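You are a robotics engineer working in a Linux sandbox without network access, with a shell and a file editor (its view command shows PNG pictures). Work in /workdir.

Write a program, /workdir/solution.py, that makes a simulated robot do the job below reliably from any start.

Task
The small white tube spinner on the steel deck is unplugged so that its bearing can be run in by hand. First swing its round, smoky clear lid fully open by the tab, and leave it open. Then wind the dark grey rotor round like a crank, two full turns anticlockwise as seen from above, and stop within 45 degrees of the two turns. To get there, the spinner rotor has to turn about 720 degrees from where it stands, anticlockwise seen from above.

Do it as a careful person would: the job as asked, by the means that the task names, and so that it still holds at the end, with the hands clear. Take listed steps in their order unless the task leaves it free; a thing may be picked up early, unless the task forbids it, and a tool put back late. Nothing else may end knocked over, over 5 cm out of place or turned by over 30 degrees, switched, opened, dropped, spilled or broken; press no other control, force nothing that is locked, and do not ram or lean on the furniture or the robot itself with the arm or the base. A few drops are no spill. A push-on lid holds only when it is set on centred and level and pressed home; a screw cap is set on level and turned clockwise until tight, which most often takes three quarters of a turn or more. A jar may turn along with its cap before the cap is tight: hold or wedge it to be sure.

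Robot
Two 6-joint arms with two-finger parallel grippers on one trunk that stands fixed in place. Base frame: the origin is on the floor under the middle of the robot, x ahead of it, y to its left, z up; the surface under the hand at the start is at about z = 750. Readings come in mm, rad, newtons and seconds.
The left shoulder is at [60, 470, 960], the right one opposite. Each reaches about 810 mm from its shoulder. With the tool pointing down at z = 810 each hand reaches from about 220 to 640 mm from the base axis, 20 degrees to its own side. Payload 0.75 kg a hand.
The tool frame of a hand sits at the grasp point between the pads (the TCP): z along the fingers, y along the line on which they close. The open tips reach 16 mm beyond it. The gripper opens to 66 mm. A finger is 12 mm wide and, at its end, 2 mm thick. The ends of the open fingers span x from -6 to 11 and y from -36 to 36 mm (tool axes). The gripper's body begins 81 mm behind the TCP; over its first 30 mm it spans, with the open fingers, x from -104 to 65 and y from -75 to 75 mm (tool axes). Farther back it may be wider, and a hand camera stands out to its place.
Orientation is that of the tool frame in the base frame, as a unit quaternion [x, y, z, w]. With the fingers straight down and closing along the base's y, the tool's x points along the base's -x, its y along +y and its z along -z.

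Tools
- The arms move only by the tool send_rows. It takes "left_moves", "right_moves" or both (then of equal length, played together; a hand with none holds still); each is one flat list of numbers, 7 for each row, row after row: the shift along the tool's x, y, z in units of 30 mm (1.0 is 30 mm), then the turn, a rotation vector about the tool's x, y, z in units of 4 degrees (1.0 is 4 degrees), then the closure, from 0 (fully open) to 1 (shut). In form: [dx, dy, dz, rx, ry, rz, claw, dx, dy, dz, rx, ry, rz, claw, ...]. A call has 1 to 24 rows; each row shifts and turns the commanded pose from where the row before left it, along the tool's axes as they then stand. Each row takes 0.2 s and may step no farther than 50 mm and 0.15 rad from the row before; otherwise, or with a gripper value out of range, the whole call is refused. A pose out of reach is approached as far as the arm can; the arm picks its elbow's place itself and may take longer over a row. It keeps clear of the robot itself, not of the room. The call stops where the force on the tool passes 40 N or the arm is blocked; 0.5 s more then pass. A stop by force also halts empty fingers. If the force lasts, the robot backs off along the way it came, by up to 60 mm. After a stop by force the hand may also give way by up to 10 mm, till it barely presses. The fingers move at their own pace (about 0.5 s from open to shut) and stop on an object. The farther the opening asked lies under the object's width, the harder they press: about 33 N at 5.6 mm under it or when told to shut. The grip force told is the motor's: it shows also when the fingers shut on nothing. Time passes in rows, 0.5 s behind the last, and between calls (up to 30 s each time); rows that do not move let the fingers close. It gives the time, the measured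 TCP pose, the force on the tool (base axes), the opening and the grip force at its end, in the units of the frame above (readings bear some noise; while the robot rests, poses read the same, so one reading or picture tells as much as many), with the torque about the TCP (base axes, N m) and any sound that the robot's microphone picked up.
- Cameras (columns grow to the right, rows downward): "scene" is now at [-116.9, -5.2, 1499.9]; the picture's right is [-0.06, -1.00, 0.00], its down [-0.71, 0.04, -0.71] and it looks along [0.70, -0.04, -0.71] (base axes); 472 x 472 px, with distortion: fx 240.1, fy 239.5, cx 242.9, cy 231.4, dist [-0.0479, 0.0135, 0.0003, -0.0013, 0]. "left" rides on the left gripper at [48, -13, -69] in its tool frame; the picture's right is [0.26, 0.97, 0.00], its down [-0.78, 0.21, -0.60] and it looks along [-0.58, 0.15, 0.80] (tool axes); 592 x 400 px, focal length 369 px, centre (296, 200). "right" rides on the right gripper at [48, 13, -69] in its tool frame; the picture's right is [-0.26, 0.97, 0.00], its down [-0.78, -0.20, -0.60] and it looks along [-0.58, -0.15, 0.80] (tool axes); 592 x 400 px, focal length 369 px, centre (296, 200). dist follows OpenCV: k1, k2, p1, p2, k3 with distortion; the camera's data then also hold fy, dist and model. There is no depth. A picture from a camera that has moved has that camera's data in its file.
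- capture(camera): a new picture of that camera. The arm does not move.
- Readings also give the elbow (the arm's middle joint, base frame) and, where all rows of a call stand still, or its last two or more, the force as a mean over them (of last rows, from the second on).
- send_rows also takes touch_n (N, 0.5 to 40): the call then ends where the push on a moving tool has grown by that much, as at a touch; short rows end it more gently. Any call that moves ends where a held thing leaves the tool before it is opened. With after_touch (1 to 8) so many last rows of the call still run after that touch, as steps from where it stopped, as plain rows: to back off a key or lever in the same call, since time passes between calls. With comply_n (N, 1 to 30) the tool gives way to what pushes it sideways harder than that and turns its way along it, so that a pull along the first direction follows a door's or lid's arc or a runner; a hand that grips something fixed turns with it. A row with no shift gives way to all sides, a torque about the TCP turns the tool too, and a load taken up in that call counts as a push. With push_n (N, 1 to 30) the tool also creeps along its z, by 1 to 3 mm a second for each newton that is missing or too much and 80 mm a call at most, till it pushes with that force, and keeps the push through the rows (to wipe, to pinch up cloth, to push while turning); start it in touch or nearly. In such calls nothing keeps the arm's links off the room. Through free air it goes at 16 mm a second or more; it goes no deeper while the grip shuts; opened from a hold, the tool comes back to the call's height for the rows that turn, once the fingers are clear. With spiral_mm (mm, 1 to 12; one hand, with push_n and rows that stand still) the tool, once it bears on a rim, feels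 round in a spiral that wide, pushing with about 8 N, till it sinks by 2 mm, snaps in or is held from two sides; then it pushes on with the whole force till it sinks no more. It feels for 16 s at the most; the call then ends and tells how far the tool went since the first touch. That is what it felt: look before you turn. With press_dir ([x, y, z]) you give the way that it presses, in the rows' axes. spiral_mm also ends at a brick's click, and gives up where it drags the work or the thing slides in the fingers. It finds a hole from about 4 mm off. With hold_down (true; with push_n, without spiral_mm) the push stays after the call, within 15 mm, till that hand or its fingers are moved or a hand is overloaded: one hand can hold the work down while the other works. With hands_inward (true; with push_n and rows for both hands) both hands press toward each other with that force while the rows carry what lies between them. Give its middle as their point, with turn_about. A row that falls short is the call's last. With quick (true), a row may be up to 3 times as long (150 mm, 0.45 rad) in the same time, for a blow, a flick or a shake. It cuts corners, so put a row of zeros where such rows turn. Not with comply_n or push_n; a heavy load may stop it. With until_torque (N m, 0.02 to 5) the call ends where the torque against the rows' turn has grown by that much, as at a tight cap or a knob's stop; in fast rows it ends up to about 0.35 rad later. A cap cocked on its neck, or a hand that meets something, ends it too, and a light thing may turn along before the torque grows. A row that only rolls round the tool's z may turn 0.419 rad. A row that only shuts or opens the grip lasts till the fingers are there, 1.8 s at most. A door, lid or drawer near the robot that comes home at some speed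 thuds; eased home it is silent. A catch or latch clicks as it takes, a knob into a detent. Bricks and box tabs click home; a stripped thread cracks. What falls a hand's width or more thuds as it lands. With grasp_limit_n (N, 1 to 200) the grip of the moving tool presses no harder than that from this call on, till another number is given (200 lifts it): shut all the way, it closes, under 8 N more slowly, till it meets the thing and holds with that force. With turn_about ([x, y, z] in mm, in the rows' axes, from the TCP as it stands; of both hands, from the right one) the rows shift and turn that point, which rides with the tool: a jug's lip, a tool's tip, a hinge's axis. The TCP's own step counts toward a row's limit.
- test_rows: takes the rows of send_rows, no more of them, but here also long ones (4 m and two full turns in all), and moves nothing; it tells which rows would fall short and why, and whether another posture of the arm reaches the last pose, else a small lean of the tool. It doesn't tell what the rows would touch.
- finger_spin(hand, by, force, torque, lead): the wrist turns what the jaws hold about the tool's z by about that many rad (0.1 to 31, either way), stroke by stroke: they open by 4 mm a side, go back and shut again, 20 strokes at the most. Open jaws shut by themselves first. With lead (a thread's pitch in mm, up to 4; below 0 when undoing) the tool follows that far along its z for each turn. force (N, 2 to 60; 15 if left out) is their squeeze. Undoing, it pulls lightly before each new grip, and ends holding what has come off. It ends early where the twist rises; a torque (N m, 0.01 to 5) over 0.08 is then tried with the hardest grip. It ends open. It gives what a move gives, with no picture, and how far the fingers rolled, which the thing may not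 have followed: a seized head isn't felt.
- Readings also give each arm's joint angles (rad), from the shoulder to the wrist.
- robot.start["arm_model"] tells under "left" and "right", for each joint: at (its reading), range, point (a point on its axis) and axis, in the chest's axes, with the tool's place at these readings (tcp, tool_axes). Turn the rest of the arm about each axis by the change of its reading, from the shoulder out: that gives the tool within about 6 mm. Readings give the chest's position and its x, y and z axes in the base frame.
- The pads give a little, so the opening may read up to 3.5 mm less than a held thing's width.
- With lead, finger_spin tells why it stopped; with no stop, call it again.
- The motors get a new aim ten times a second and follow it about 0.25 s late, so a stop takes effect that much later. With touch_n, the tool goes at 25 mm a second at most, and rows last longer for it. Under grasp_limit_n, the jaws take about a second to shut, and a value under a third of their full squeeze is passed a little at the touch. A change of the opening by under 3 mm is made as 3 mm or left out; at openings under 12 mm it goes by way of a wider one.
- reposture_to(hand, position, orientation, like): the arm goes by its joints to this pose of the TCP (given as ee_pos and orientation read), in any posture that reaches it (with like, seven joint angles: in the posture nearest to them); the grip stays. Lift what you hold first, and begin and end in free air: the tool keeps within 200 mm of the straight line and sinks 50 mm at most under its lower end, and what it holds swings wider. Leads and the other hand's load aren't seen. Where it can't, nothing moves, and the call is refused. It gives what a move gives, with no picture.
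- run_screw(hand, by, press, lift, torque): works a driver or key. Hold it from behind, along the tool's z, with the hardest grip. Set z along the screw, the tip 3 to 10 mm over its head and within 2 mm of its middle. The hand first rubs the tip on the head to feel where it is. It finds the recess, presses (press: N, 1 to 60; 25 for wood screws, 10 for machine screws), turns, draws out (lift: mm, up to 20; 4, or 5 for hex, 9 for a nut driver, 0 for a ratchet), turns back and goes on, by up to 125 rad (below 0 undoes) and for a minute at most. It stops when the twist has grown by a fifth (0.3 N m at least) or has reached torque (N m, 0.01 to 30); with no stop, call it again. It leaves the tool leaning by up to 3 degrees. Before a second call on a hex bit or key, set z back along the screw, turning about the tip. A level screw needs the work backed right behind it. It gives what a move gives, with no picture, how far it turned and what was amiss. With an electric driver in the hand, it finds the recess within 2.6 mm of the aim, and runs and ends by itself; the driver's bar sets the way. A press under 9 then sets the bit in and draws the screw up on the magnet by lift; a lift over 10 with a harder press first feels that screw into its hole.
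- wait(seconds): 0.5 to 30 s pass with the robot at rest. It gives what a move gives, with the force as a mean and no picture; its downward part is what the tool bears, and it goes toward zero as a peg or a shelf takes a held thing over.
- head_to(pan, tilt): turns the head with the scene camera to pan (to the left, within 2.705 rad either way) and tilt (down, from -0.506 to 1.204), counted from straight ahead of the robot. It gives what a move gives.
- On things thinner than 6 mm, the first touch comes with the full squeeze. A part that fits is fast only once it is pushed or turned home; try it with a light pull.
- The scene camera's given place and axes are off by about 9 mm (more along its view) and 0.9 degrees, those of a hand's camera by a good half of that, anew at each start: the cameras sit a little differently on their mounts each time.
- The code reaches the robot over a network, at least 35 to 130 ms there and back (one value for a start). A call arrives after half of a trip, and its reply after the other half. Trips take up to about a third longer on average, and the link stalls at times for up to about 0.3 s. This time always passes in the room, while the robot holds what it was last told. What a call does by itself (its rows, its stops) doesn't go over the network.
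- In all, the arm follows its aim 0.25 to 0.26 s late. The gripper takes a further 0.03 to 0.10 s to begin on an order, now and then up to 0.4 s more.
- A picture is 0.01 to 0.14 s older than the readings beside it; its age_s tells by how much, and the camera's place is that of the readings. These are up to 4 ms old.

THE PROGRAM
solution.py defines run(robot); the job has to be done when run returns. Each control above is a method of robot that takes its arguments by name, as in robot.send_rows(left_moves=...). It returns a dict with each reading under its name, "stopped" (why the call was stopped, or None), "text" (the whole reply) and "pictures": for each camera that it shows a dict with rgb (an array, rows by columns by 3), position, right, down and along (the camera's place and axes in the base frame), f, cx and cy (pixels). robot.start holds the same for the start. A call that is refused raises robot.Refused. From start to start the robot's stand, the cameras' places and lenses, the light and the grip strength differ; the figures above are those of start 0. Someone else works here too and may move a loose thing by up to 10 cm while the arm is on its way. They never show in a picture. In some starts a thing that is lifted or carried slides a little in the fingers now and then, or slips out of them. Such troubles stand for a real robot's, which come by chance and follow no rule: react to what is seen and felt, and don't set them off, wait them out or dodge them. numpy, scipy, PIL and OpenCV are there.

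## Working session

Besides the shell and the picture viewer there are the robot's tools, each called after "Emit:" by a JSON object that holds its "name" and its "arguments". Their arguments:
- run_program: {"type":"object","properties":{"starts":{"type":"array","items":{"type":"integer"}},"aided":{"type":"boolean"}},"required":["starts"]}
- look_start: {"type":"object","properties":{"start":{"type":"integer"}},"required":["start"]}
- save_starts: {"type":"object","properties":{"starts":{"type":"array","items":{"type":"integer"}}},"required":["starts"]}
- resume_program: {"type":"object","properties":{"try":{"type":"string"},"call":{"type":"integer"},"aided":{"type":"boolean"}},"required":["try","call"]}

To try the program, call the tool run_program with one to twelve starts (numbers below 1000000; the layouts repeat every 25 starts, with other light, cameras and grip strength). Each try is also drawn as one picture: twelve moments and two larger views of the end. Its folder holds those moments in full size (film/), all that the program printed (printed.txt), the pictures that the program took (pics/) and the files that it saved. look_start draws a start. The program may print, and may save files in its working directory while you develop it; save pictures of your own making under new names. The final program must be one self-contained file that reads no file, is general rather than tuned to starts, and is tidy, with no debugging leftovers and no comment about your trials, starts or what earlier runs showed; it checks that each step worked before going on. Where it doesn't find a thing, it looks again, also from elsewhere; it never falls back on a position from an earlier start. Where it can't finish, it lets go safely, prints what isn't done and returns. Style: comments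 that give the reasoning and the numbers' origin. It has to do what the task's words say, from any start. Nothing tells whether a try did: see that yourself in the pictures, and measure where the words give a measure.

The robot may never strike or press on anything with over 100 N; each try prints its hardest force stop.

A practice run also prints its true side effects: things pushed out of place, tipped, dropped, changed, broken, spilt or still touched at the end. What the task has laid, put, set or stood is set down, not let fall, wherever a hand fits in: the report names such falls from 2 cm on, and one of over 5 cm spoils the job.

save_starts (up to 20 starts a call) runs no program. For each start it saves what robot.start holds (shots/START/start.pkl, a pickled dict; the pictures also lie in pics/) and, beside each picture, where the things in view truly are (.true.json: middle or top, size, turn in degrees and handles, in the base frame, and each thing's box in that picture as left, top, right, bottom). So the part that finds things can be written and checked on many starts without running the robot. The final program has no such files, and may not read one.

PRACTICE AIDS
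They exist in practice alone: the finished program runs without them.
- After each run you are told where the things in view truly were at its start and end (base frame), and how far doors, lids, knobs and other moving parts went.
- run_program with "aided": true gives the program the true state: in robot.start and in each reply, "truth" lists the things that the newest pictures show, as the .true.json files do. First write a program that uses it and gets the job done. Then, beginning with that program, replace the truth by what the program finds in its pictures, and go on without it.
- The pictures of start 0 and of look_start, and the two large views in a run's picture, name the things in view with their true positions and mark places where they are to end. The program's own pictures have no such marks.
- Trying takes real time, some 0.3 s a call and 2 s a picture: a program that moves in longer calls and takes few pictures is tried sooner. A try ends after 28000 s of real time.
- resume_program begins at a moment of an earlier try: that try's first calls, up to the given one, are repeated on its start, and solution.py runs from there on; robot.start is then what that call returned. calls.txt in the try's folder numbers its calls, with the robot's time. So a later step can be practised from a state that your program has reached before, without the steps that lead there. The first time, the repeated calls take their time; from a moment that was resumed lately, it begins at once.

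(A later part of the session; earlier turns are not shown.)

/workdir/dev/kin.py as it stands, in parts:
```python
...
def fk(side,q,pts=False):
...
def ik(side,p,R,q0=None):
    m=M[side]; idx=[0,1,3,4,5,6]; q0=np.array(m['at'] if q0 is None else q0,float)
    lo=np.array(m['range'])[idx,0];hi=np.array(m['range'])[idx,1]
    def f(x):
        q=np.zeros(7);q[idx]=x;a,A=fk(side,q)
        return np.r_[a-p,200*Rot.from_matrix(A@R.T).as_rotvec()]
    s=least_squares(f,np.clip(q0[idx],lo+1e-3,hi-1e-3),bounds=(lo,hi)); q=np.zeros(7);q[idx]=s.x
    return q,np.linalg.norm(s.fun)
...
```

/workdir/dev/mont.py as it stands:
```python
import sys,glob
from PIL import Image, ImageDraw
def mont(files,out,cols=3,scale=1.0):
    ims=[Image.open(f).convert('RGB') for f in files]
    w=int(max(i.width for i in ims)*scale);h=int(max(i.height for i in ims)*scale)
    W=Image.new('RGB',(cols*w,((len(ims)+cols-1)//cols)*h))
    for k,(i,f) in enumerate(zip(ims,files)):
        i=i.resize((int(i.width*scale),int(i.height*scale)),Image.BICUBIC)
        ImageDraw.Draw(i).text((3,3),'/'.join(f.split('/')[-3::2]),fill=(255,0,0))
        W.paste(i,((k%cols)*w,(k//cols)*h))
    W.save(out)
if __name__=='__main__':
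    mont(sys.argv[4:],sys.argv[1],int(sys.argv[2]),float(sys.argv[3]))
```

View /workdir/z.png

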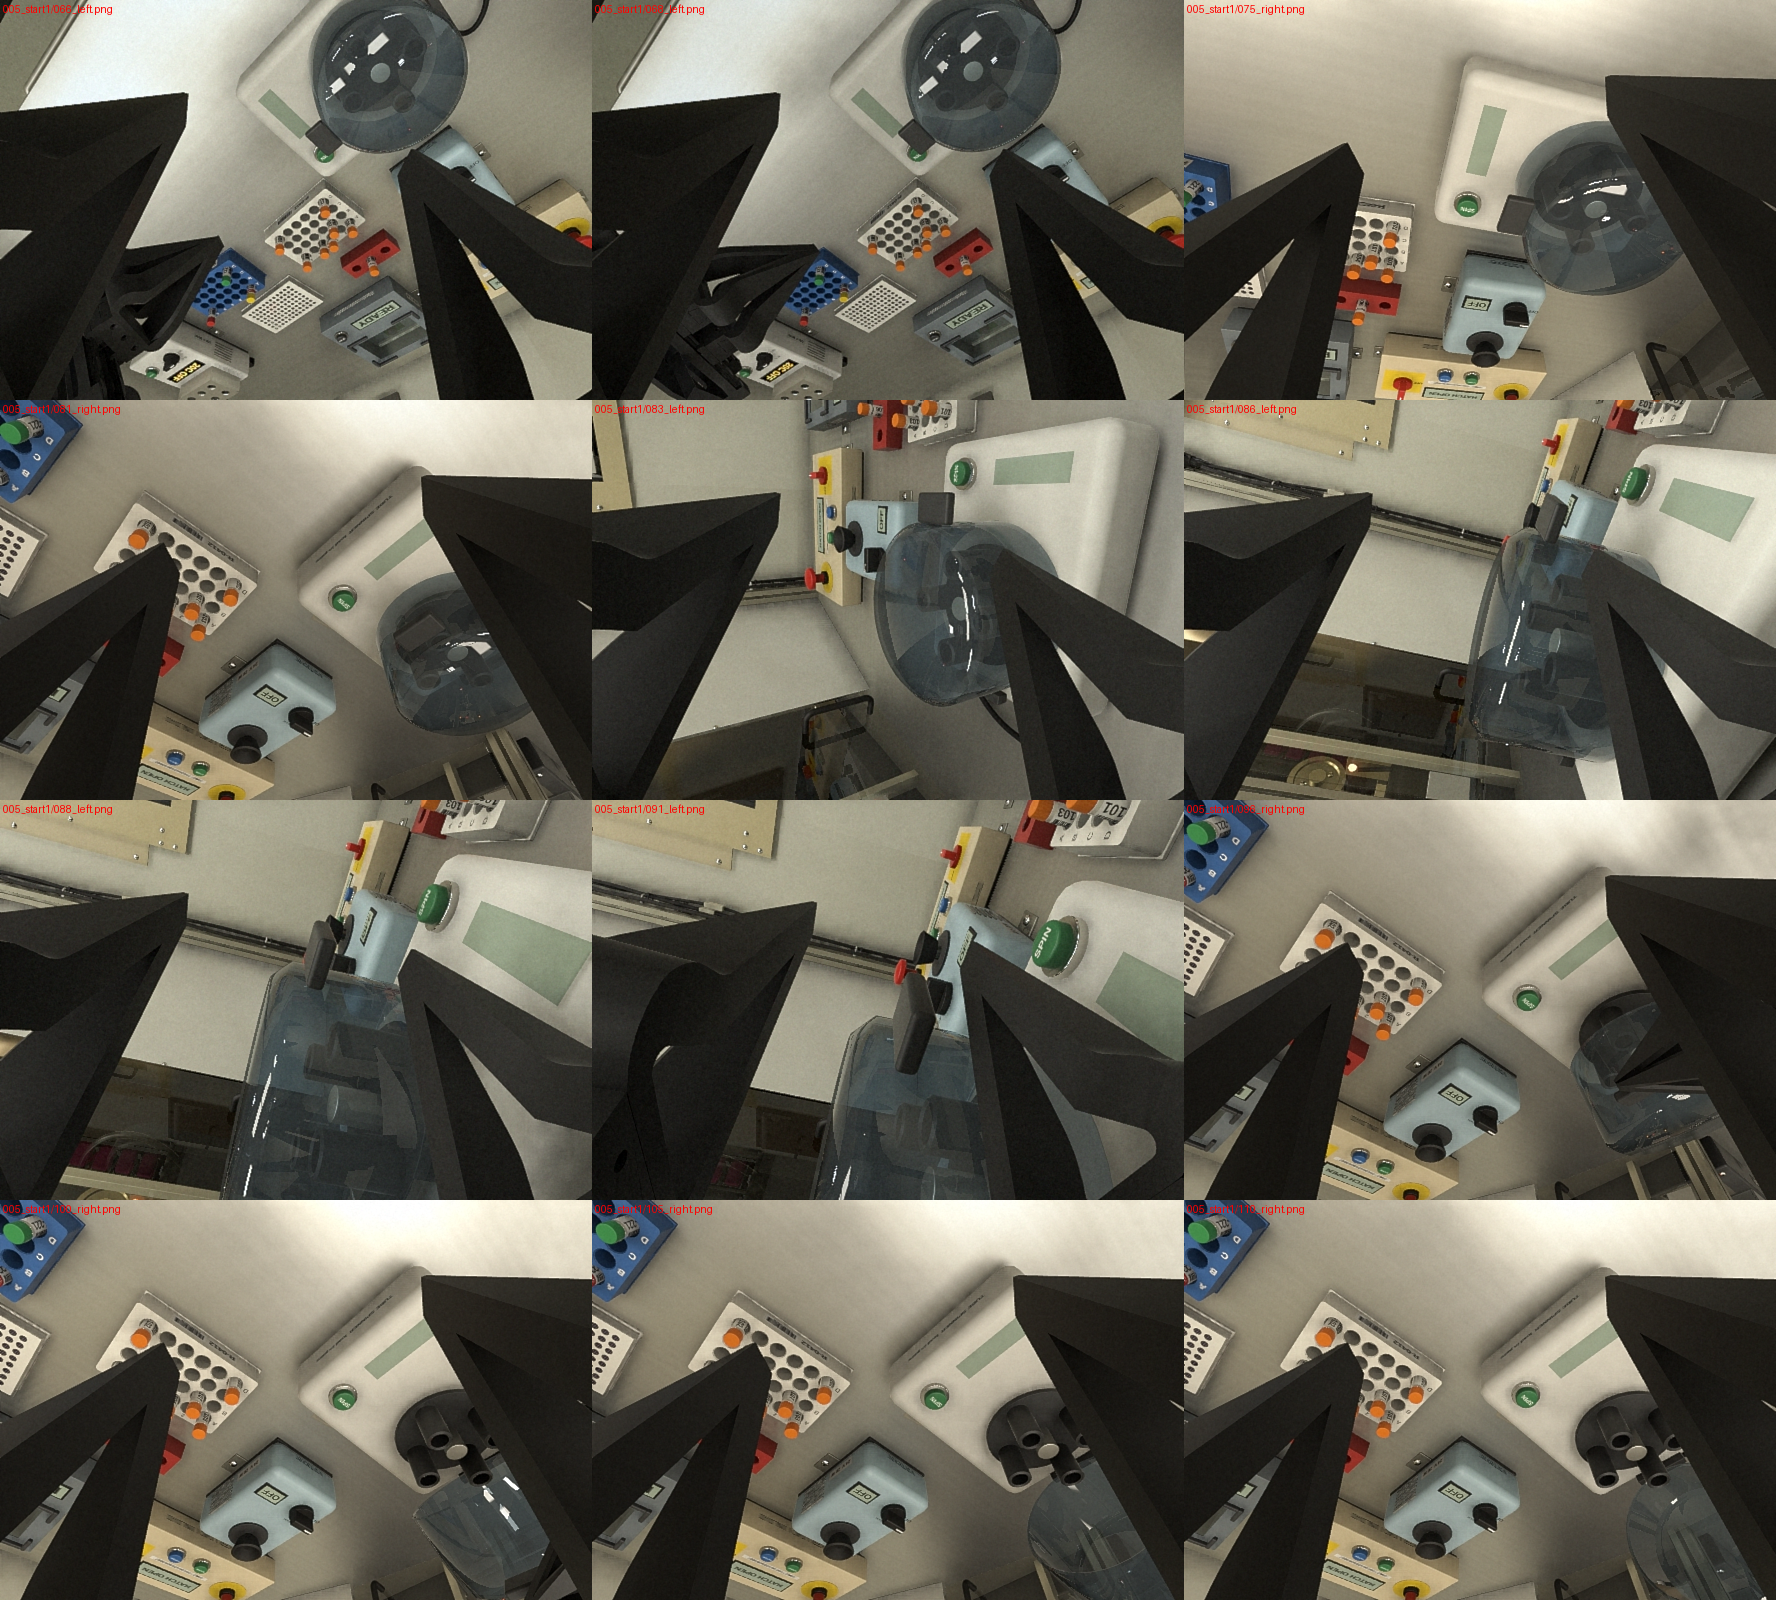

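View /workdir/z2.png

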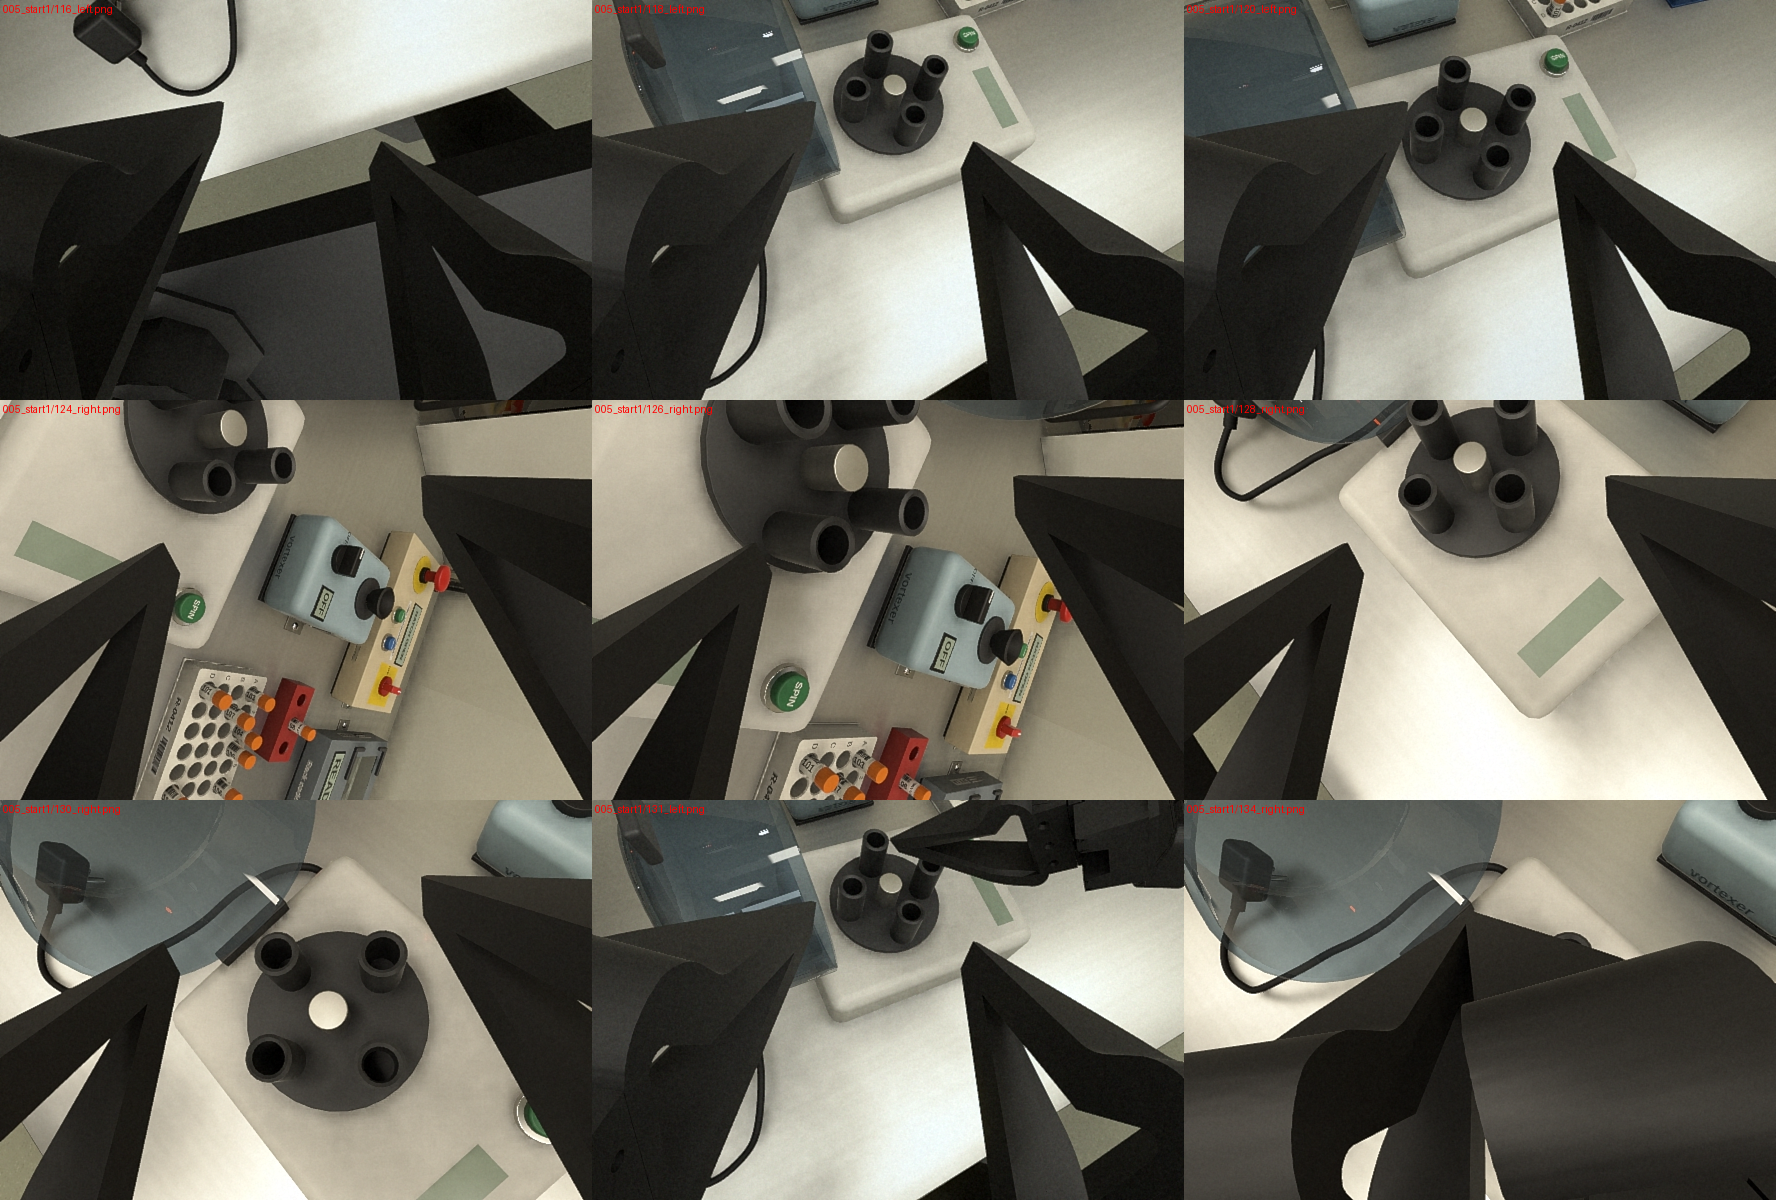

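```bash
cd /workdir/dev; cat > f1.py <<'EOF'
import kin,pickle,sys
from kin import *
np.set_printoptions(precision=1,suppress=True,linewidth=200)
kin.M.update(pickle.load(open('/workdir/shots/1/start.pkl','rb'))['arm_model'])
LOG,MOVES=pickle.load(open('/workdir/runs/005_start1/log.pkl','rb'))
prev={}
for i,(side,ch,r) in enumerate(MOVES):
    q=np.array(r[side+'_joint angles']); p,R,_=ch[-1]
    qc,e=ik(side,p,R,q); q2,_=ik(side,ch[-2][0],ch[-2][1],qc) if len(ch)>1 else (prev.get(side,qc),0)
    pm,Rm=fk(side,q)
    prev[side]=qc
    idx=[0,1,3,4,5,6]
    if i<2 or 14<i<62 or 62<i<75: print(i,side[0],'last dq',(1000*(qc-q2))[idx].round(0),'err',(1000*(q-qc))[idx].round(0),'fk',np.abs(pm-r[side+'_ee_pos']).max().round(1))
EOF
python3 f1.py | sed 's/\. / /g; s/\.\]/]/g; s/  */ /g'
```

```text
0 r last dq [ -63 -56 62 1 -8 -161] err [ 0 10 0 5 -3 1] fk 0.2
1 l last dq [-31 -16 92 0 -78 -31] err [ 7 21 -9 -1 10 5] fk 0.2
15 r last dq [ 11 16 -30 -15 13 20] err [ -5 -1 -6 14 5 -12] fk 0.4
16 r last dq [ 12 -0 1 -15 -1 20] err [-3 -5 0 11 4 -9] fk 0.5
17 r last dq [ 10 -16 31 -14 -14 19] err [ -5 29 -16 11 9 -11] fk 0.5
18 r last dq [ 7 -25 46 -12 -21 15] err [ -6 36 -9 14 4 -16] fk 0.6
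19 r last dq [ 1 -26 47 -5 -21 5] err [ -6 34 -4 15 1 -16] fk 1.1
20 r last dq [ -6 -21 37 8 -17 -11] err [ 1 33 -3 12 0 -8] fk 0.7
21 r last dq [-11 -12 20 22 -9 -28] err [ 2 35 -6 10 2 -8] fk 0.5
22 r last dq [-14 0 -0 28 1 -35] err [ 0 30 -5 10 2 -8] fk 0.7
23 r last dq [-11 12 -21 19 10 -25] err [ 4 5 7 5 -4 1] fk 0.7
24 r last dq [ -6 21 -38 4 17 -7] err [ 2 -8 5 12 -1 -8] fk 0.3
25 r last dq [ 1 26 -47 -8 21 9] err [ 0 -12 10 16 1 -16] fk 0.6
26 r last dq [ 7 25 -46 -14 20 18] err [ -5 -15 20 17 -7 -16] fk 0.1
27 r last dq [0 0 0 0 0 0] err [ -5 -12 15 17 -5 -16] fk 0.4
28 r last dq [ 0 -3 -7 -2 11 2] err [ -5 -9 12 14 -4 -13] fk 0.7
29 r last dq [ 0 -3 -8 -2 11 2] err [ -3 -6 7 12 -3 -12] fk 0.2
30 r last dq [ 0 -3 -8 -2 11 2] err [ -3 -3 1 13 2 -10] fk 0.8
31 r last dq [ 0 -3 -8 -2 11 2] err [-1 0 4 9 2 -9] fk 0.6
32 r last dq [ 0 -3 -9 -2 11 2] err [-1 3 3 10 3 -9] fk 0.4
33 r last dq [ 0 -2 -9 -2 11 2] err [ -1 5 2 12 2 -11] fk 0.8
34 r last dq [ 0 -2 -9 -2 11 2] err [-1 9 2 11 1 -9] fk 0.4
35 r last dq [ 0 -2 -10 -2 12 2] err [-1 11 3 10 2 -8] fk 0.6
36 r last dq [ -0 2 10 2 -12 -2] err [-1 9 -7 9 10 -6] fk 0.9
37 r last dq [ -0 2 9 2 -11 -2] err [ -1 7 -17 11 11 -6] fk 0.9
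38 r last dq [ -0 2 9 2 -11 -2] err [ -1 5 -17 9 12 -5] fk 0.7
39 r last dq [ -0 3 9 2 -11 -2] err [ -1 0 -13 11 9 -7] fk 1.1
40 r last dq [ -0 3 8 2 -11 -2] err [ -3 -1 -11 11 9 -7] fk 0.6
41 r last dq [ -0 3 8 2 -11 -2] err [ -3 -4 -3 14 6 -10] fk 0.4
42 r last dq [ -0 3 8 2 -11 -2] err [ -3 -7 -11 12 8 -8] fk 0.3
43 r last dq [ -0 3 7 2 -11 -2] err [ -3 -10 -9 12 11 -9] fk 0.2
44 r last dq [ -0 4 7 2 -10 -2] err [ -3 -10 -9 11 9 -6] fk 1.3
45 r last dq [ -0 4 7 2 -10 -2] err [ -1 -8 -13 9 8 -4] fk 0.3
46 r last dq [ -0 4 6 2 -10 -2] err [ -1 -9 -13 2 9 1] fk 0.7
47 r last dq [ -0 4 6 2 -10 -2] err [ -1 -13 -5 2 6 4] fk 0.8
48 r last dq [ -19 -83 98 228 19 -242] err [ 1 27 -12 -2 -1 2] fk 0.3
49 l last dq [ 12 113 -201 -0 88 -92] err [ 1 -17 16 -2 -4 5] fk 0.3
50 r last dq [ 0 -0 -0 -0 -0 105] err [ -2 20 -1 30 2 -37] fk 0.5
51 r last dq [ -0 0 -0 -0 0 -104] err [-2 18 1 5 3 -2] fk 0.6
52 r last dq [ 18 -6 -5 -57 52 -52] err [-3 13 11 9 -6 6] fk 0.3
53 l last dq [-25 -51 65 0 -14 79] err [ 2 21 -7 -1 7 -7] fk 0.3
54 r last dq [ 27 112 -169 0 56 64] err [ -0 -16 14 2 -4 -4] fk 0.5
55 l last dq [ 0 -0 0 -0 -0 -105] err [-1 14 1 4 2 4] fk 0.2
56 l last dq [ -0 -0 0 0 -0 -104] err [-1 15 -1 -1 3 12] fk 0.2
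57 r last dq [ -51 -12 13 -0 -1 -156] err [ 0 31 -6 5 -2 3] fk 0.4
58 l last dq [ -7 19 15 -115 -45 20] err [-0 -8 -4 1 6 4] fk 0.5
59 l last dq [ 4 92 -55 -18 110 50] err [ -7 -6 3 3 -10 -9] fk 0.5
60 l last dq [-38 43 -50 -32 -22 3] err [ -3 -10 7 3 -0 -7] fk 0.7
61 l last dq [-0 -0 0 -0 -0 0] err [-3 -3 -0 2 -0 -4] fk 0.5
63 l last dq [ 0 -0 0 -0 -0 0] err [ 6 -5 2 12 2 -13] fk 0.3
64 l last dq [ -4 -23 23 -8 7 61] err [ 7 28 -19 -6 -7 -16] fk 0.4
65 l last dq [ -5 -23 25 -8 9 63] err [ 8 23 -16 -9 -5 -9] fk 0.3
66 l last dq [ -7 -21 26 -8 10 65] err [ 7 12 -9 -10 -9 -5] fk 0.3
67 l last dq [ -8 -19 27 -7 10 67] err [ 9 12 -14 -10 -9 -10] fk 0.1
68 l last dq [ -9 -17 27 -7 11 69] err [ 12 10 -16 -13 -5 -7] fk 0.2
69 l last dq [-10 -13 26 -6 12 71] err [ 15 5 -17 -12 -2 -17] fk 0.5
70 l last dq [-11 -9 24 -5 12 73] err [ 15 -5 -12 -15 2 -9] fk 0.5
71 l last dq [-12 -3 22 -4 13 76] err [ 20 -9 -20 -11 12 -14] fk 0.1
72 l last dq [-13 3 19 -4 13 78] err [ 12 -24 -20 -8 7 -18] fk 0.3
73 l last dq [-13 9 15 -3 13 79] err [ 2 -37 -12 -0 11 -8] fk 0.2
74 l last dq [-12 15 10 -1 12 80] err [-15 -47 -10 10 9 -7] fk 0.8
```

```bash
cd /workdir/dev; cat > ba0.py <<'EOF'
import numpy as np,pickle,json
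from scipy.spatial.transform import Rotation as Rot
from scipy.optimize import least_squares
np.set_printoptions(precision=1,suppress=True,linewidth=200)
# rough hand-picked points
obs={
'118_left':dict(hub=(303,85),px=(287,40),my=(343,65),py=(263,89),mx=(322,115),btn=(376,37),l_px_in=(381,71),l_px_out=(395,67),l_mx_out=(426,123),l_mx_in=(411,128)),
'120_left':dict(hub=(289,119),px=(270,69),my=(337,98),py=(242,128),mx=(313,157),btn=(372,61),l_px_in=(379,98),l_px_out=(397,93),l_mx_out=(432,157)),
'124_right':dict(hub=(234,27),px=(282,65),my=(218,81),btn=(192,208),l_mx_in=(32,121),l_mx_out=(14,154)),
'128_right':dict(hub=(285,57),mx=(233,92),my=(326,88),l_px_in=(416,177),l_px_out=(439,200),l_mx_in=(334,253),l_mx_out=(354,278)),
'130_right':dict(hub=(328,210),py=(276,154),px=(385,154),mx=(267,258),my=(380,266),l_px_in=(477,344),l_px_out=(508,375)),
}
cams={k:json.load(open(f'/workdir/runs/005_start1/pics/{k}.json')) for k in obs}
def pts(m):
    rp,hp,hh,x0,x1,y0,y1,ph=m; c,s=np.cos(ph),np.sin(ph)
    return dict(hub=(0,0,hh),px=(rp*c,rp*s,hp),py=(-rp*s,rp*c,hp),mx=(-rp*c,-rp*s,hp),my=(rp*s,-rp*c,hp),btn=(40,-98,10),l_px_in=(x1,y1,0),l_px_out=(x1,y0,0),l_mx_in=(x0,y1,0),l_mx_out=(x0,y0,0))
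S=Rot.from_euler('z',-3,degrees=True).as_matrix(); O=np.array([454,100,812.])
def f(x):
    P=pts(x[:8]); r=[]
    for i,(k,o) in enumerate(obs.items()):
        c=cams[k]; d=x[8+6*i:14+6*i]
        R=Rot.from_rotvec(np.radians(d[3:])).as_matrix()@np.array([c['right'],c['down'],c['along']]).T; p=np.array(c['position'])+d[:3]
        for n,uv in o.items():
            v=R.T@(S@np.array(P[n])+O-p); r+=list(v[:2]/v[2]*c['f']+[296,200]-np.array(uv))
        r+=list(d[:3]/20)+list(d[3:]/10)
    return np.array(r)
s=least_squares(f,np.r_[36,41,38,-48,18,-106,-89,0,np.zeros(30)])
print(s.x[:8],np.degrees(s.x[7]),np.abs(s.fun).max()); print(s.x[8:].reshape(-1,6))
EOF
python3 ba0.py; cd ..; python3 -c "
from PIL import Image
import numpy as np
def z(f,box,s,g=0.55):
    im=Image.open(f).convert('RGB').crop(box); im=im.resize((im.width*s,im.height*s),Image.BICUBIC)
    a=(np.asarray(im)/255.)**g*255
    return Image.fromarray(a.astype('uint8'))
W=Image.new('RGB',(1800,1150))
W.paste(z('runs/005_start1/pics/066_left.png',(60,210,260,390),4),(0,0))
W.paste(z('runs/005_start1/pics/068_left.png',(40,210,260,390),4),(900,0))
W.paste(z('runs/005_start1/pics/131_left.png',(230,0,500,105),4),(0,730))
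W.paste(z('runs/004_start2/pics/052_right.png',(200,10,440,220),2),(1200,730))
W.save('z.png')
"
```

```text
[  34.2   42.5   33.5  -52.4   10.5 -109.   -91.5    0. ] 0.3148089121994654 1.3477233255026135
[[-10.3   0.8  17.2   2.1  -2.   -0.5]
 [-10.6  -2.   21.2   2.   -2.4  -0.7]
 [  4.7 -12.    6.9   2.9   1.5  -0.1]
 [ -9.7 -10.    1.5   2.1  -1.2  -1.2]
 [ -1.8  -3.5   4.1   0.6   1.1  -0.4]]
```

View /workdir/z.png

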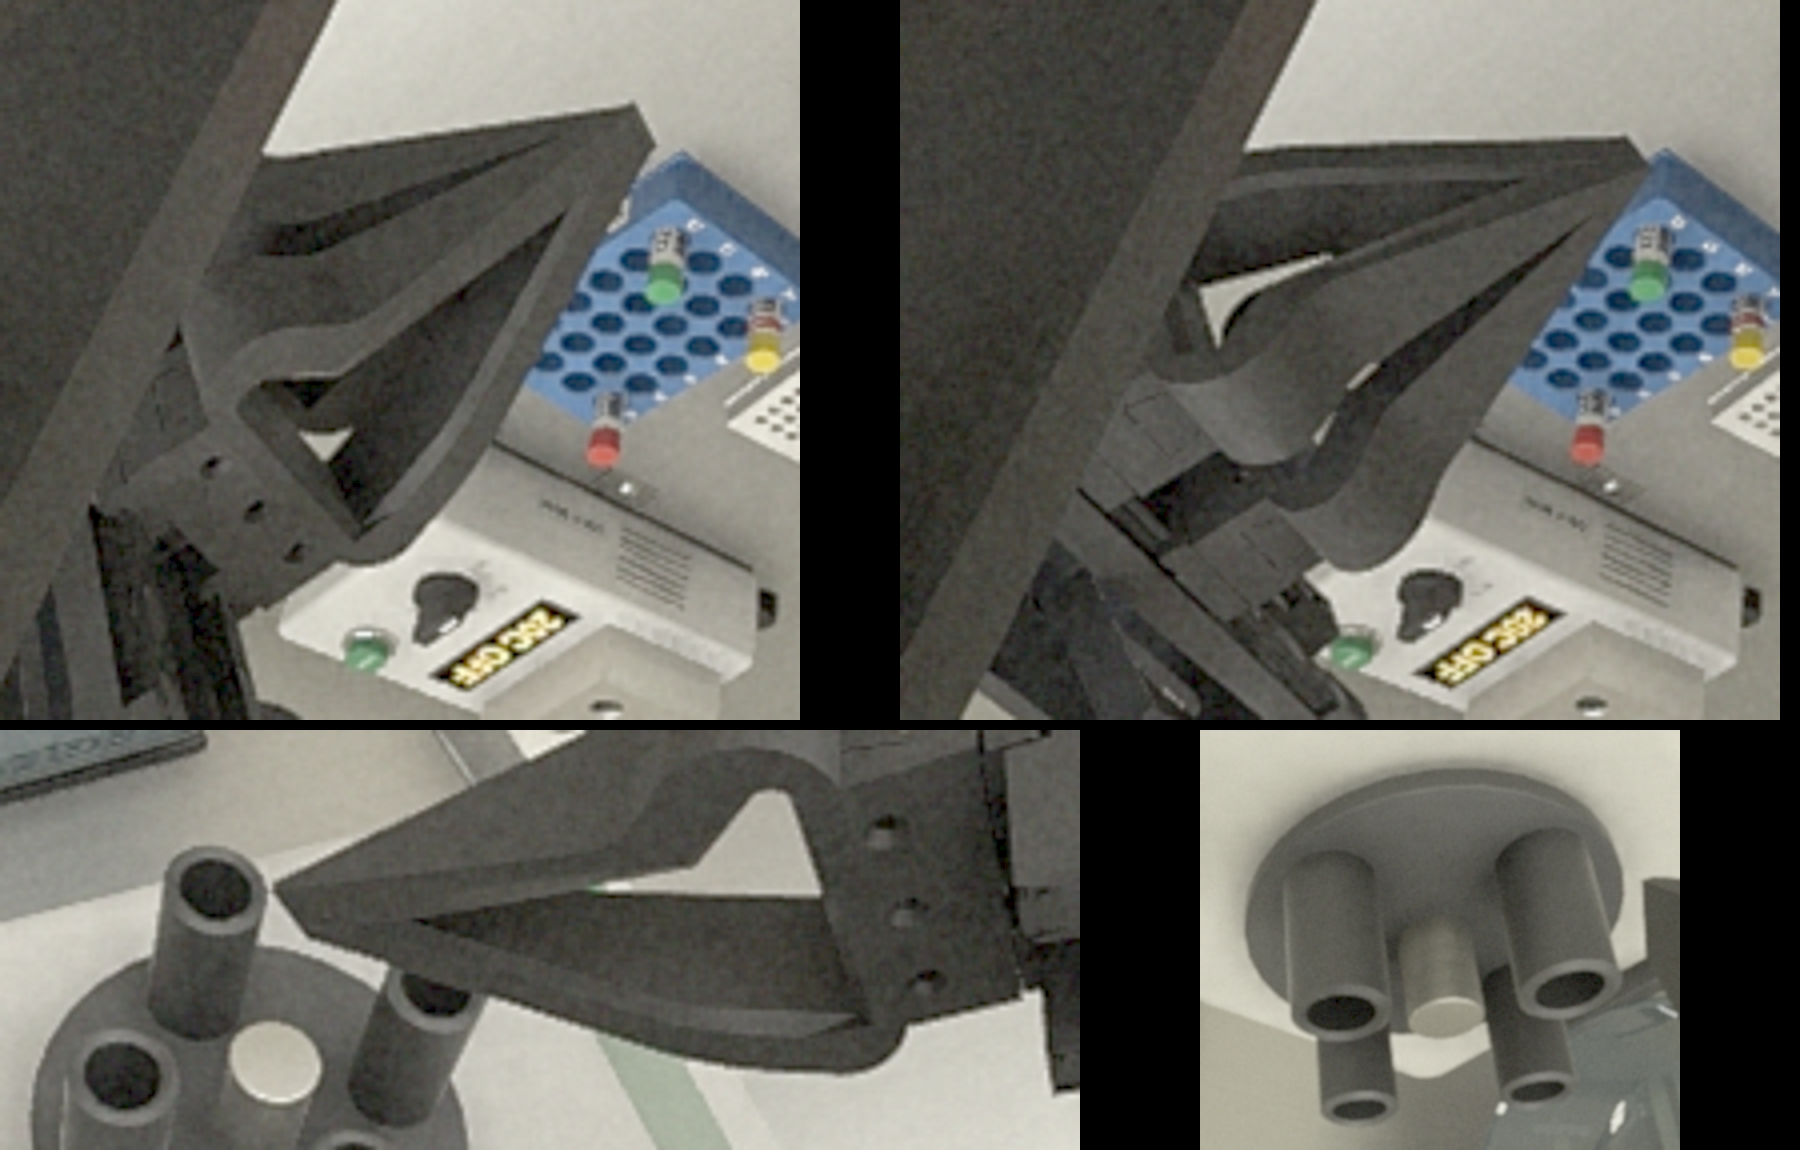

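```bash
cd /workdir/dev; cat > vis0.py <<'EOF'
import numpy as np, cv2, json
from PIL import Image
from scipy.spatial.transform import Rotation as Rot
from scipy.ndimage import map_coordinates
def rot(axis, deg):
    a=np.array(axis,float); return Rot.from_rotvec(a/np.linalg.norm(a)*np.radians(deg)).as_matrix()
def rings(x,y,*prof,n=48):
    t=np.arange(n)*2*np.pi/n
    return np.concatenate([np.c_[x+r*np.cos(t),y+r*np.sin(t),np.full(n,z)] for r,z in prof])
def box(xs,ys,zs): return np.array([(x,y,z) for x in xs for y in ys for z in zs],float)
def load(path):
    c=json.load(open(path+'.json')); c['rgb']=np.asarray(Image.open(path+'.png').convert('RGB')); return c
class View:
    def __init__(s,pic):
        s.rgb=pic['rgb']; im=cv2.GaussianBlur(pic['rgb'].astype(np.float32),(0,0),0.8)
        s.h,s.w=im.shape[:2]; s.f=pic['f']; s.c=np.array([pic['cx'],pic['cy']])-0.5
        s.p=np.array(pic['position'],float); s.R=Rot.from_matrix(np.array([pic['right'],pic['down'],pic['along']]).T).as_matrix()
        grey=im@np.float32([.45,.4,.15]); s.level=cv2.GaussianBlur(grey,(0,0),3)+25
        s.ch=np.stack([grey,2*(im[...,0]-im[...,1])])
    def px(s,P): return P[...,:2]/np.maximum(P[...,2:],5)*s.f+s.c
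    def at(s,img,uv): return map_coordinates(img,[uv[...,1],uv[...,0]],order=1,mode='nearest')
def outline(v,V,R,t,step=4):
    """returns index pairs + weights, pixel normals, hull"""
    Pc=V@R.T+t; uv=v.px(Pc)
    i=cv2.convexHull(uv.astype(np.float32),returnPoints=False)[:,0]; j=np.roll(i,-1)
    d=uv[j]-uv[i]; L=np.linalg.norm(d,axis=1)+1e-9; cum=np.r_[0,np.cumsum(L)]
    n=int(np.clip(cum[-1]/step,16,250)); s=(np.arange(n)+.5)*cum[-1]/n
    k=np.searchsorted(cum,s)-1; a=(s-cum[k])/L[k]
    a=a/Pc[j[k],2]/(a/Pc[j[k],2]+(1-a)/Pc[i[k],2])
    N=np.c_[d[:,1],-d[:,0]]/L[:,None]
    return i[k],j[k],a,N[k],(N,np.sum(N*uv[i],1))
def inside(h,uv,m=0): return (uv@h[0].T-h[1]).max(-1)<m
def offsets(v,uv,N,ch,pol,sig):
    T=np.arange(-np.ceil(2.5*sig)-2,np.ceil(2.5*sig)+2.1,1.0)
    Q=uv[:,None]+N[:,None]*T[None,:,None]
    I=np.where(ch[:,None]==0,v.at(v.ch[0],Q),v.at(v.ch[1],Q))
    g=(I[:,2:]-I[:,:-2])/2; g=np.where(pol[:,None]==0,np.abs(g),g*pol[:,None])
    a,b,c=g[:,:-2],g[:,1:-1],g[:,2:]; pk=(b>a)&(b>=c)&(b>0)
    t=T[2:-2]+np.clip(0.5*(a-c)/np.minimum(a-2*b+c,-1e-6),-.5,.5)
    e=b/v.at(v.level,Q[:,2:-2]); e=pk*e**2/(e**2+0.04**2)
    w=e*np.exp(-t**2/2/sig**2); W=w.sum(1)
    return (w*t).sum(1)/(W+1e-9), W/(W+0.3), w.max(1)
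EOF
cat > fing.py <<'EOF'
from vis0 import *
from scipy.optimize import least_squares
np.set_printoptions(precision=2,suppress=True,linewidth=200)
# nominal mounts from the readings
import pickle
for side in ('left','right'):
    A=[];P=[]
    for s in range(25):
        d=pickle.load(open(f'/workdir/shots/{s}/start.pkl','rb')); v=View(d['pictures'][side]); R=Rot.from_quat(d[side+'_orientation']).as_matrix()
        A.append(R.T@v.R); P.append(R.T@(v.p-d[side+'_ee_pos']))
    print(side,np.mean(P,0),np.std(P,0)); print(np.mean(A,0).T.round(4), np.std(A,0).max())
    Rm=np.mean(A,0); pm=np.mean(P,0)
    # mean silhouette
    acc=np.mean([np.asarray(Image.open(f'/workdir/shots/{s}/pics/000_{side}.png').convert('L'))/255. for s in range(25)],0)
    im=(np.dstack([acc**.6]*3)*255).astype('uint8'); im=cv2.resize(im,None,fx=1.5,fy=1.5)
    for sg in (1,-1):
        for p in [(-6,33,16),(6,33,16),(-6,35,16),(6,35,16),(-6,33,-20),(17,33,-20),(17,45,-20)]:
            u=v.px((np.array(p)*[1,sg,1]-pm)@Rm); cv2.circle(im,tuple(int(x) for x in u*1.5),3,(255,0,0),-1)
    Image.fromarray(im).save(f'/workdir/m_{side}.png')
EOF
python3 fing.py; cd ..; python3 dev/mont.py z.png 2 1 m_left.png m_right.png
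```

```text
left [ 47.39 -12.53 -68.51] [1.06 0.54 0.71]
[[ 0.26  0.97 -0.  ]
 [-0.78  0.21 -0.6 ]
 [-0.58  0.15  0.8 ]] 0.0011418885610078183
right [ 47.59  12.83 -69.31] [0.77 0.54 0.16]
[[-0.26  0.97  0.  ]
 [-0.78 -0.21 -0.6 ]
 [-0.58 -0.15  0.8 ]] 0.0009929303977445347
```

View /workdir/z.png

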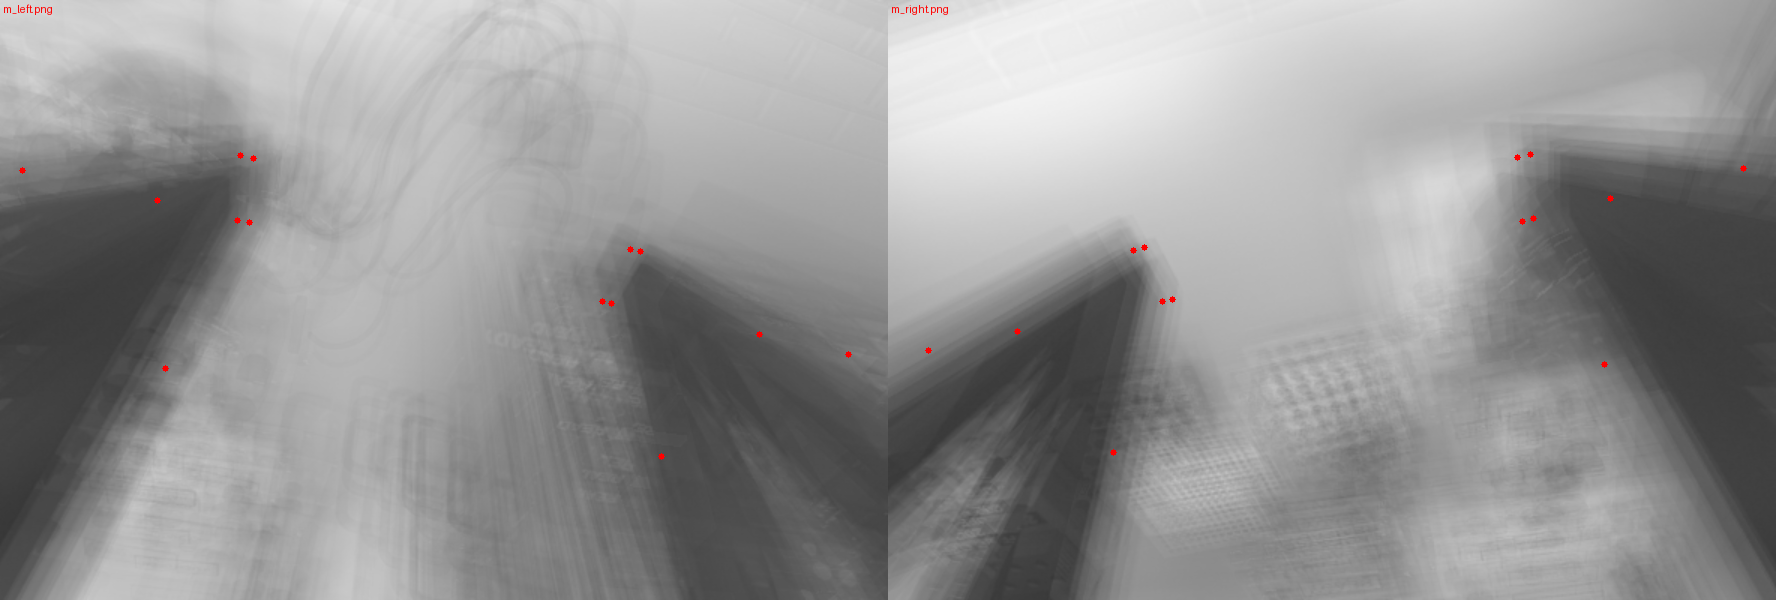

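```bash
cd /workdir/dev; cat >> vis0.py <<'EOF'
# ---- generic dev bundle adjustment. part = (name, V, channel, polarity, hidden_by names)
def samples(v,parts,R,t,masks=(),step=4):
    O={p[0]:outline(v,p[1],R,t,step) for p in parts}; out=[]
    for k,(name,V,ch,pol,hid) in enumerate(parts):
        if pol is None: continue
        i,j,a,N,_=O[name]; P=V[i]*(1-a[:,None])+V[j]*a[:,None]; uv=v.px(P@R.T+t)
        ok=(uv>3).all(1)&(uv<[v.w-4,v.h-4]).all(1)
        for h in hid:
            if h in O and h!=name: ok&=~inside(O[h][4],uv,2)
        for m in masks: ok&=~inside(m,uv,4)
        n=ok.sum(); out.append((np.full(n,k),i[ok],j[ok],a[ok],N[ok],uv[ok],np.full(n,ch),np.full(n,pol),P[ok]))
    return [np.concatenate(x) for x in zip(*out)]
def points(parts,S):
    off=np.r_[0,np.cumsum([len(p[1]) for p in parts])]; V=np.concatenate([p[1] for p in parts])
    return V[off[S[0]]+S[1]]*(1-S[3][:,None])+V[off[S[0]]+S[2]]*S[3][:,None]
def coarse(v,S,rng=50,sig=2.5):
    G=[]
    for c in v.ch:
        b=cv2.GaussianBlur(c,(0,0),sig); G.append(np.dstack(np.gradient(b)[::-1])/v.level[...,None])
    G=np.stack(G); sh=np.stack(np.meshgrid(*[np.arange(-rng,rng+1,3)]*2),-1).reshape(-1,2)
    U=np.rint(S[5][None]+sh[:,None]).astype(int); ok=(U>=0).all(-1)&(U<[v.w,v.h]).all(-1); U=np.clip(U,0,[v.w-1,v.h-1])
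    g=(G[S[6][None],U[...,1],U[...,0]]*S[4]).sum(-1); g=np.where(S[7]==0,0,g*S[7])
    sc=(np.tanh(g/0.03)*ok).mean(1); return sh[sc.argmax()],sc.max()
def apply(R,t,d): return Rot.from_rotvec(np.radians(d[3:6])).as_matrix()@R, t+d[:3]
def draw(v,S,q=None,sc=1.5):
    im=cv2.resize(((v.rgb/255.)**.7*255).astype('uint8'),None,fx=sc,fy=sc,interpolation=cv2.INTER_CUBIC)
    for k,u in enumerate(S[5]):
        cv2.circle(im,tuple(int(round(x)) for x in (u+.5)*sc-.5),1,(0,255,0) if q is None or q[k]>.35 else (255,0,0),-1)
    return im
def ba(items,build,dims,free,sigs,dprior=3.,verbose=True):
    """item: dict(v,R0,t0,d,masks,extra,(prior)) ; build(dims,item)->parts ; d = 6 pose + extras"""
    d0=dict(dims)
    for sig in sigs:
        nd=len(free); offs=np.r_[0,np.cumsum([len(it['d']) for it in items])]+nd; n=offs[-1]; A=np.zeros((n,n)); b=np.zeros(n)
        for it,o in zip(items,offs):
            v=it['v']; d=it['d']; parts=build(dims,it,d); R,t=apply(it['R0'],it['t0'],d); S=samples(v,parts,R,t,it.get('masks',()))
            off,w,q=offsets(v,S[5],S[4],S[6],S[7],sig); it['S'],it['q']=S,q
            def f(dm,d):
                R,t=apply(it['R0'],it['t0'],d); return (v.px(points(build(dm,it,d),S)@R.T+t)*S[4]).sum(1)
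            f0=f(dims,d); J=[(f({**dims,k:dims[k]+.05},d)-f0)/.05 for k in free]+[(f(dims,d+e*.05)-f0)/.05 for e in np.eye(len(d))]
            J=np.array(J).T; idx=np.r_[np.arange(nd),o+np.arange(len(d))]; w=w/max(sig,1)**2/2
            A[np.ix_(idx,idx)]+=J.T@(J*w[:,None]); b[idx]+=J.T@(w*off)
            pr=1/np.array(it['prior'])**2; ii=o+np.arange(len(d)); A[ii,ii]+=pr; b[ii]-=pr*(d-it.get('d0',0))
        for i,k in enumerate(free): A[i,i]+=1/dprior**2; b[i]-=(dims[k]-d0[k])/dprior**2
        x=np.linalg.solve(A,b)
        for i,k in enumerate(free): dims[k]+=x[i]
        for it,o in zip(items,offs): it['d']=it['d']+x[o:o+len(it['d'])]
    if verbose and free: print({k:round(float(dims[k]),1) for k in dims}, np.mean([ (it['q']>.35).mean() for it in items]))
    return dims
def sheet(items,out,cols=3,sc=1.0):
    ims=[draw(it['v'],it['S'],it['q'],sc) for it in items]
    h=max(i.shape[0] for i in ims);w=max(i.shape[1] for i in ims); W=np.zeros((h*((len(ims)+cols-1)//cols),w*cols,3),'uint8')
    for k,i in enumerate(ims): W[k//cols*h:k//cols*h+i.shape[0],k%cols*w:k%cols*w+i.shape[1]]=i
    Image.fromarray(W).save(out)
FD=dict(xa0=-5.5,xb0=5.5,yo0=2,xa1=-12,xb1=17,yo1=12,zt=16)
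def fingers(D,it,d=None):
    g=it.get('gap',66)/2; out=[]
    for s in (1,-1):
        V=np.r_[box((D['xa0'],D['xb0']),(g,g+D['yo0']),(D['zt'],)),box((D['xa1'],D['xb1']),(g,g+D['yo1']),(-24,))]*[1,s,1]
        out.append((f'f{s}',V,0,1,['root1','root-1']))
        out.append((f'root{s}',box((D['xa1'],D['xb1']),(g,g+D['yo1']),(-22,-30))*[1,s,1],0,None,[]))
    return out
EOF
cat > fing.py <<'EOF'
from vis0 import *
import pickle
np.set_printoptions(precision=2,suppress=True,linewidth=200)
items=[]
for s in range(25):
    d=pickle.load(open(f'/workdir/shots/{s}/start.pkl','rb'))
    for side in ('left','right'):
        v=View(d['pictures'][side]); R=Rot.from_quat(d[side+'_orientation']).as_matrix()
        it=dict(v=v,R0=v.R.T@R,t0=v.R.T@(np.array(d[side+'_ee_pos'])-v.p),d=np.zeros(6),prior=[3.5]*3+[.35]*3)
        S=samples(v,fingers(FD,it),it['R0'],it['t0']); sh,sc=coarse(v,S); it['d'][:2]=sh*85/v.f; items.append(it)
ba(items,fingers,FD,[],[10,8,6])
ba(items,fingers,FD,['xa1','xb1','yo1'],[8,6,5,4,3,2],dprior=10)
ba(items,fingers,FD,['xa0','xb0','xa1','xb1','yo1'],[2,2,1.5,1,1,1,1],dprior=3)
D=np.array([it['d'] for it in items]); print(D.mean(0),D.std(0),np.abs(D).max(0)); print([round((it['q']>.35).mean(),2) for it in items])
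sheet(items[:6],'/workdir/z.png')
EOF
python3 fing.py
```

```text
{'xa0': -5.5, 'xb0': 5.5, 'yo0': 2.0, 'xa1': -11.4, 'xb1': 15.9, 'yo1': 11.9, 'zt': 16.0} 0.8483165493962166
{'xa0': -2.6, 'xb0': 7.3, 'yo0': 2.0, 'xa1': -9.3, 'xb1': 18.2, 'yo1': 10.5, 'zt': 16.0} 0.8509160030081524
[-0.47 -1.29  1.27 -0.26 -0.09 -0.09] [3.42 2.84 4.73 0.41 1.05 0.64] [10.31  8.99 11.51  1.26  1.82  1.45]
[np.float64(0.96), np.float64(0.99), np.float64(0.61), np.float64(0.99), np.float64(0.68), np.float64(0.95), np.float64(1.0), np.float64(0.96), np.float64(0.77), np.float64(0.95), np.float64(0.73), np.float64(0.98), np.float64(1.0), np.float64(0.98), np.float64(0.82), np.float64(0.66), np.float64(0.86), np.float64(0.68), np.float64(0.92), np.float64(0.72), np.float64(0.68), np.float64(0.46), np.float64(0.93), np.float64(0.98), np.float64(0.91), np.float64(0.93), np.float64(0.83), np.float64(0.94), np.float64(0.85), np.float64(0.98), np.float64(0.69), np.float64(0.94), np.float64(0.99), np.float64(0.46), np.float64(0.38), np.float64(0.87), np.float64(0.61), np.float64(0.98), np.float64(0.91), np.float64(0.97), np.float64(0.97), np.float64(0.93), np.float64(1.0), np.float64(0.99), np.float64(0.74), np.float64(0.95), np.float64(0.9), np.float64(0.97), np.float64(0.66), np.float64(0.95)]
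```

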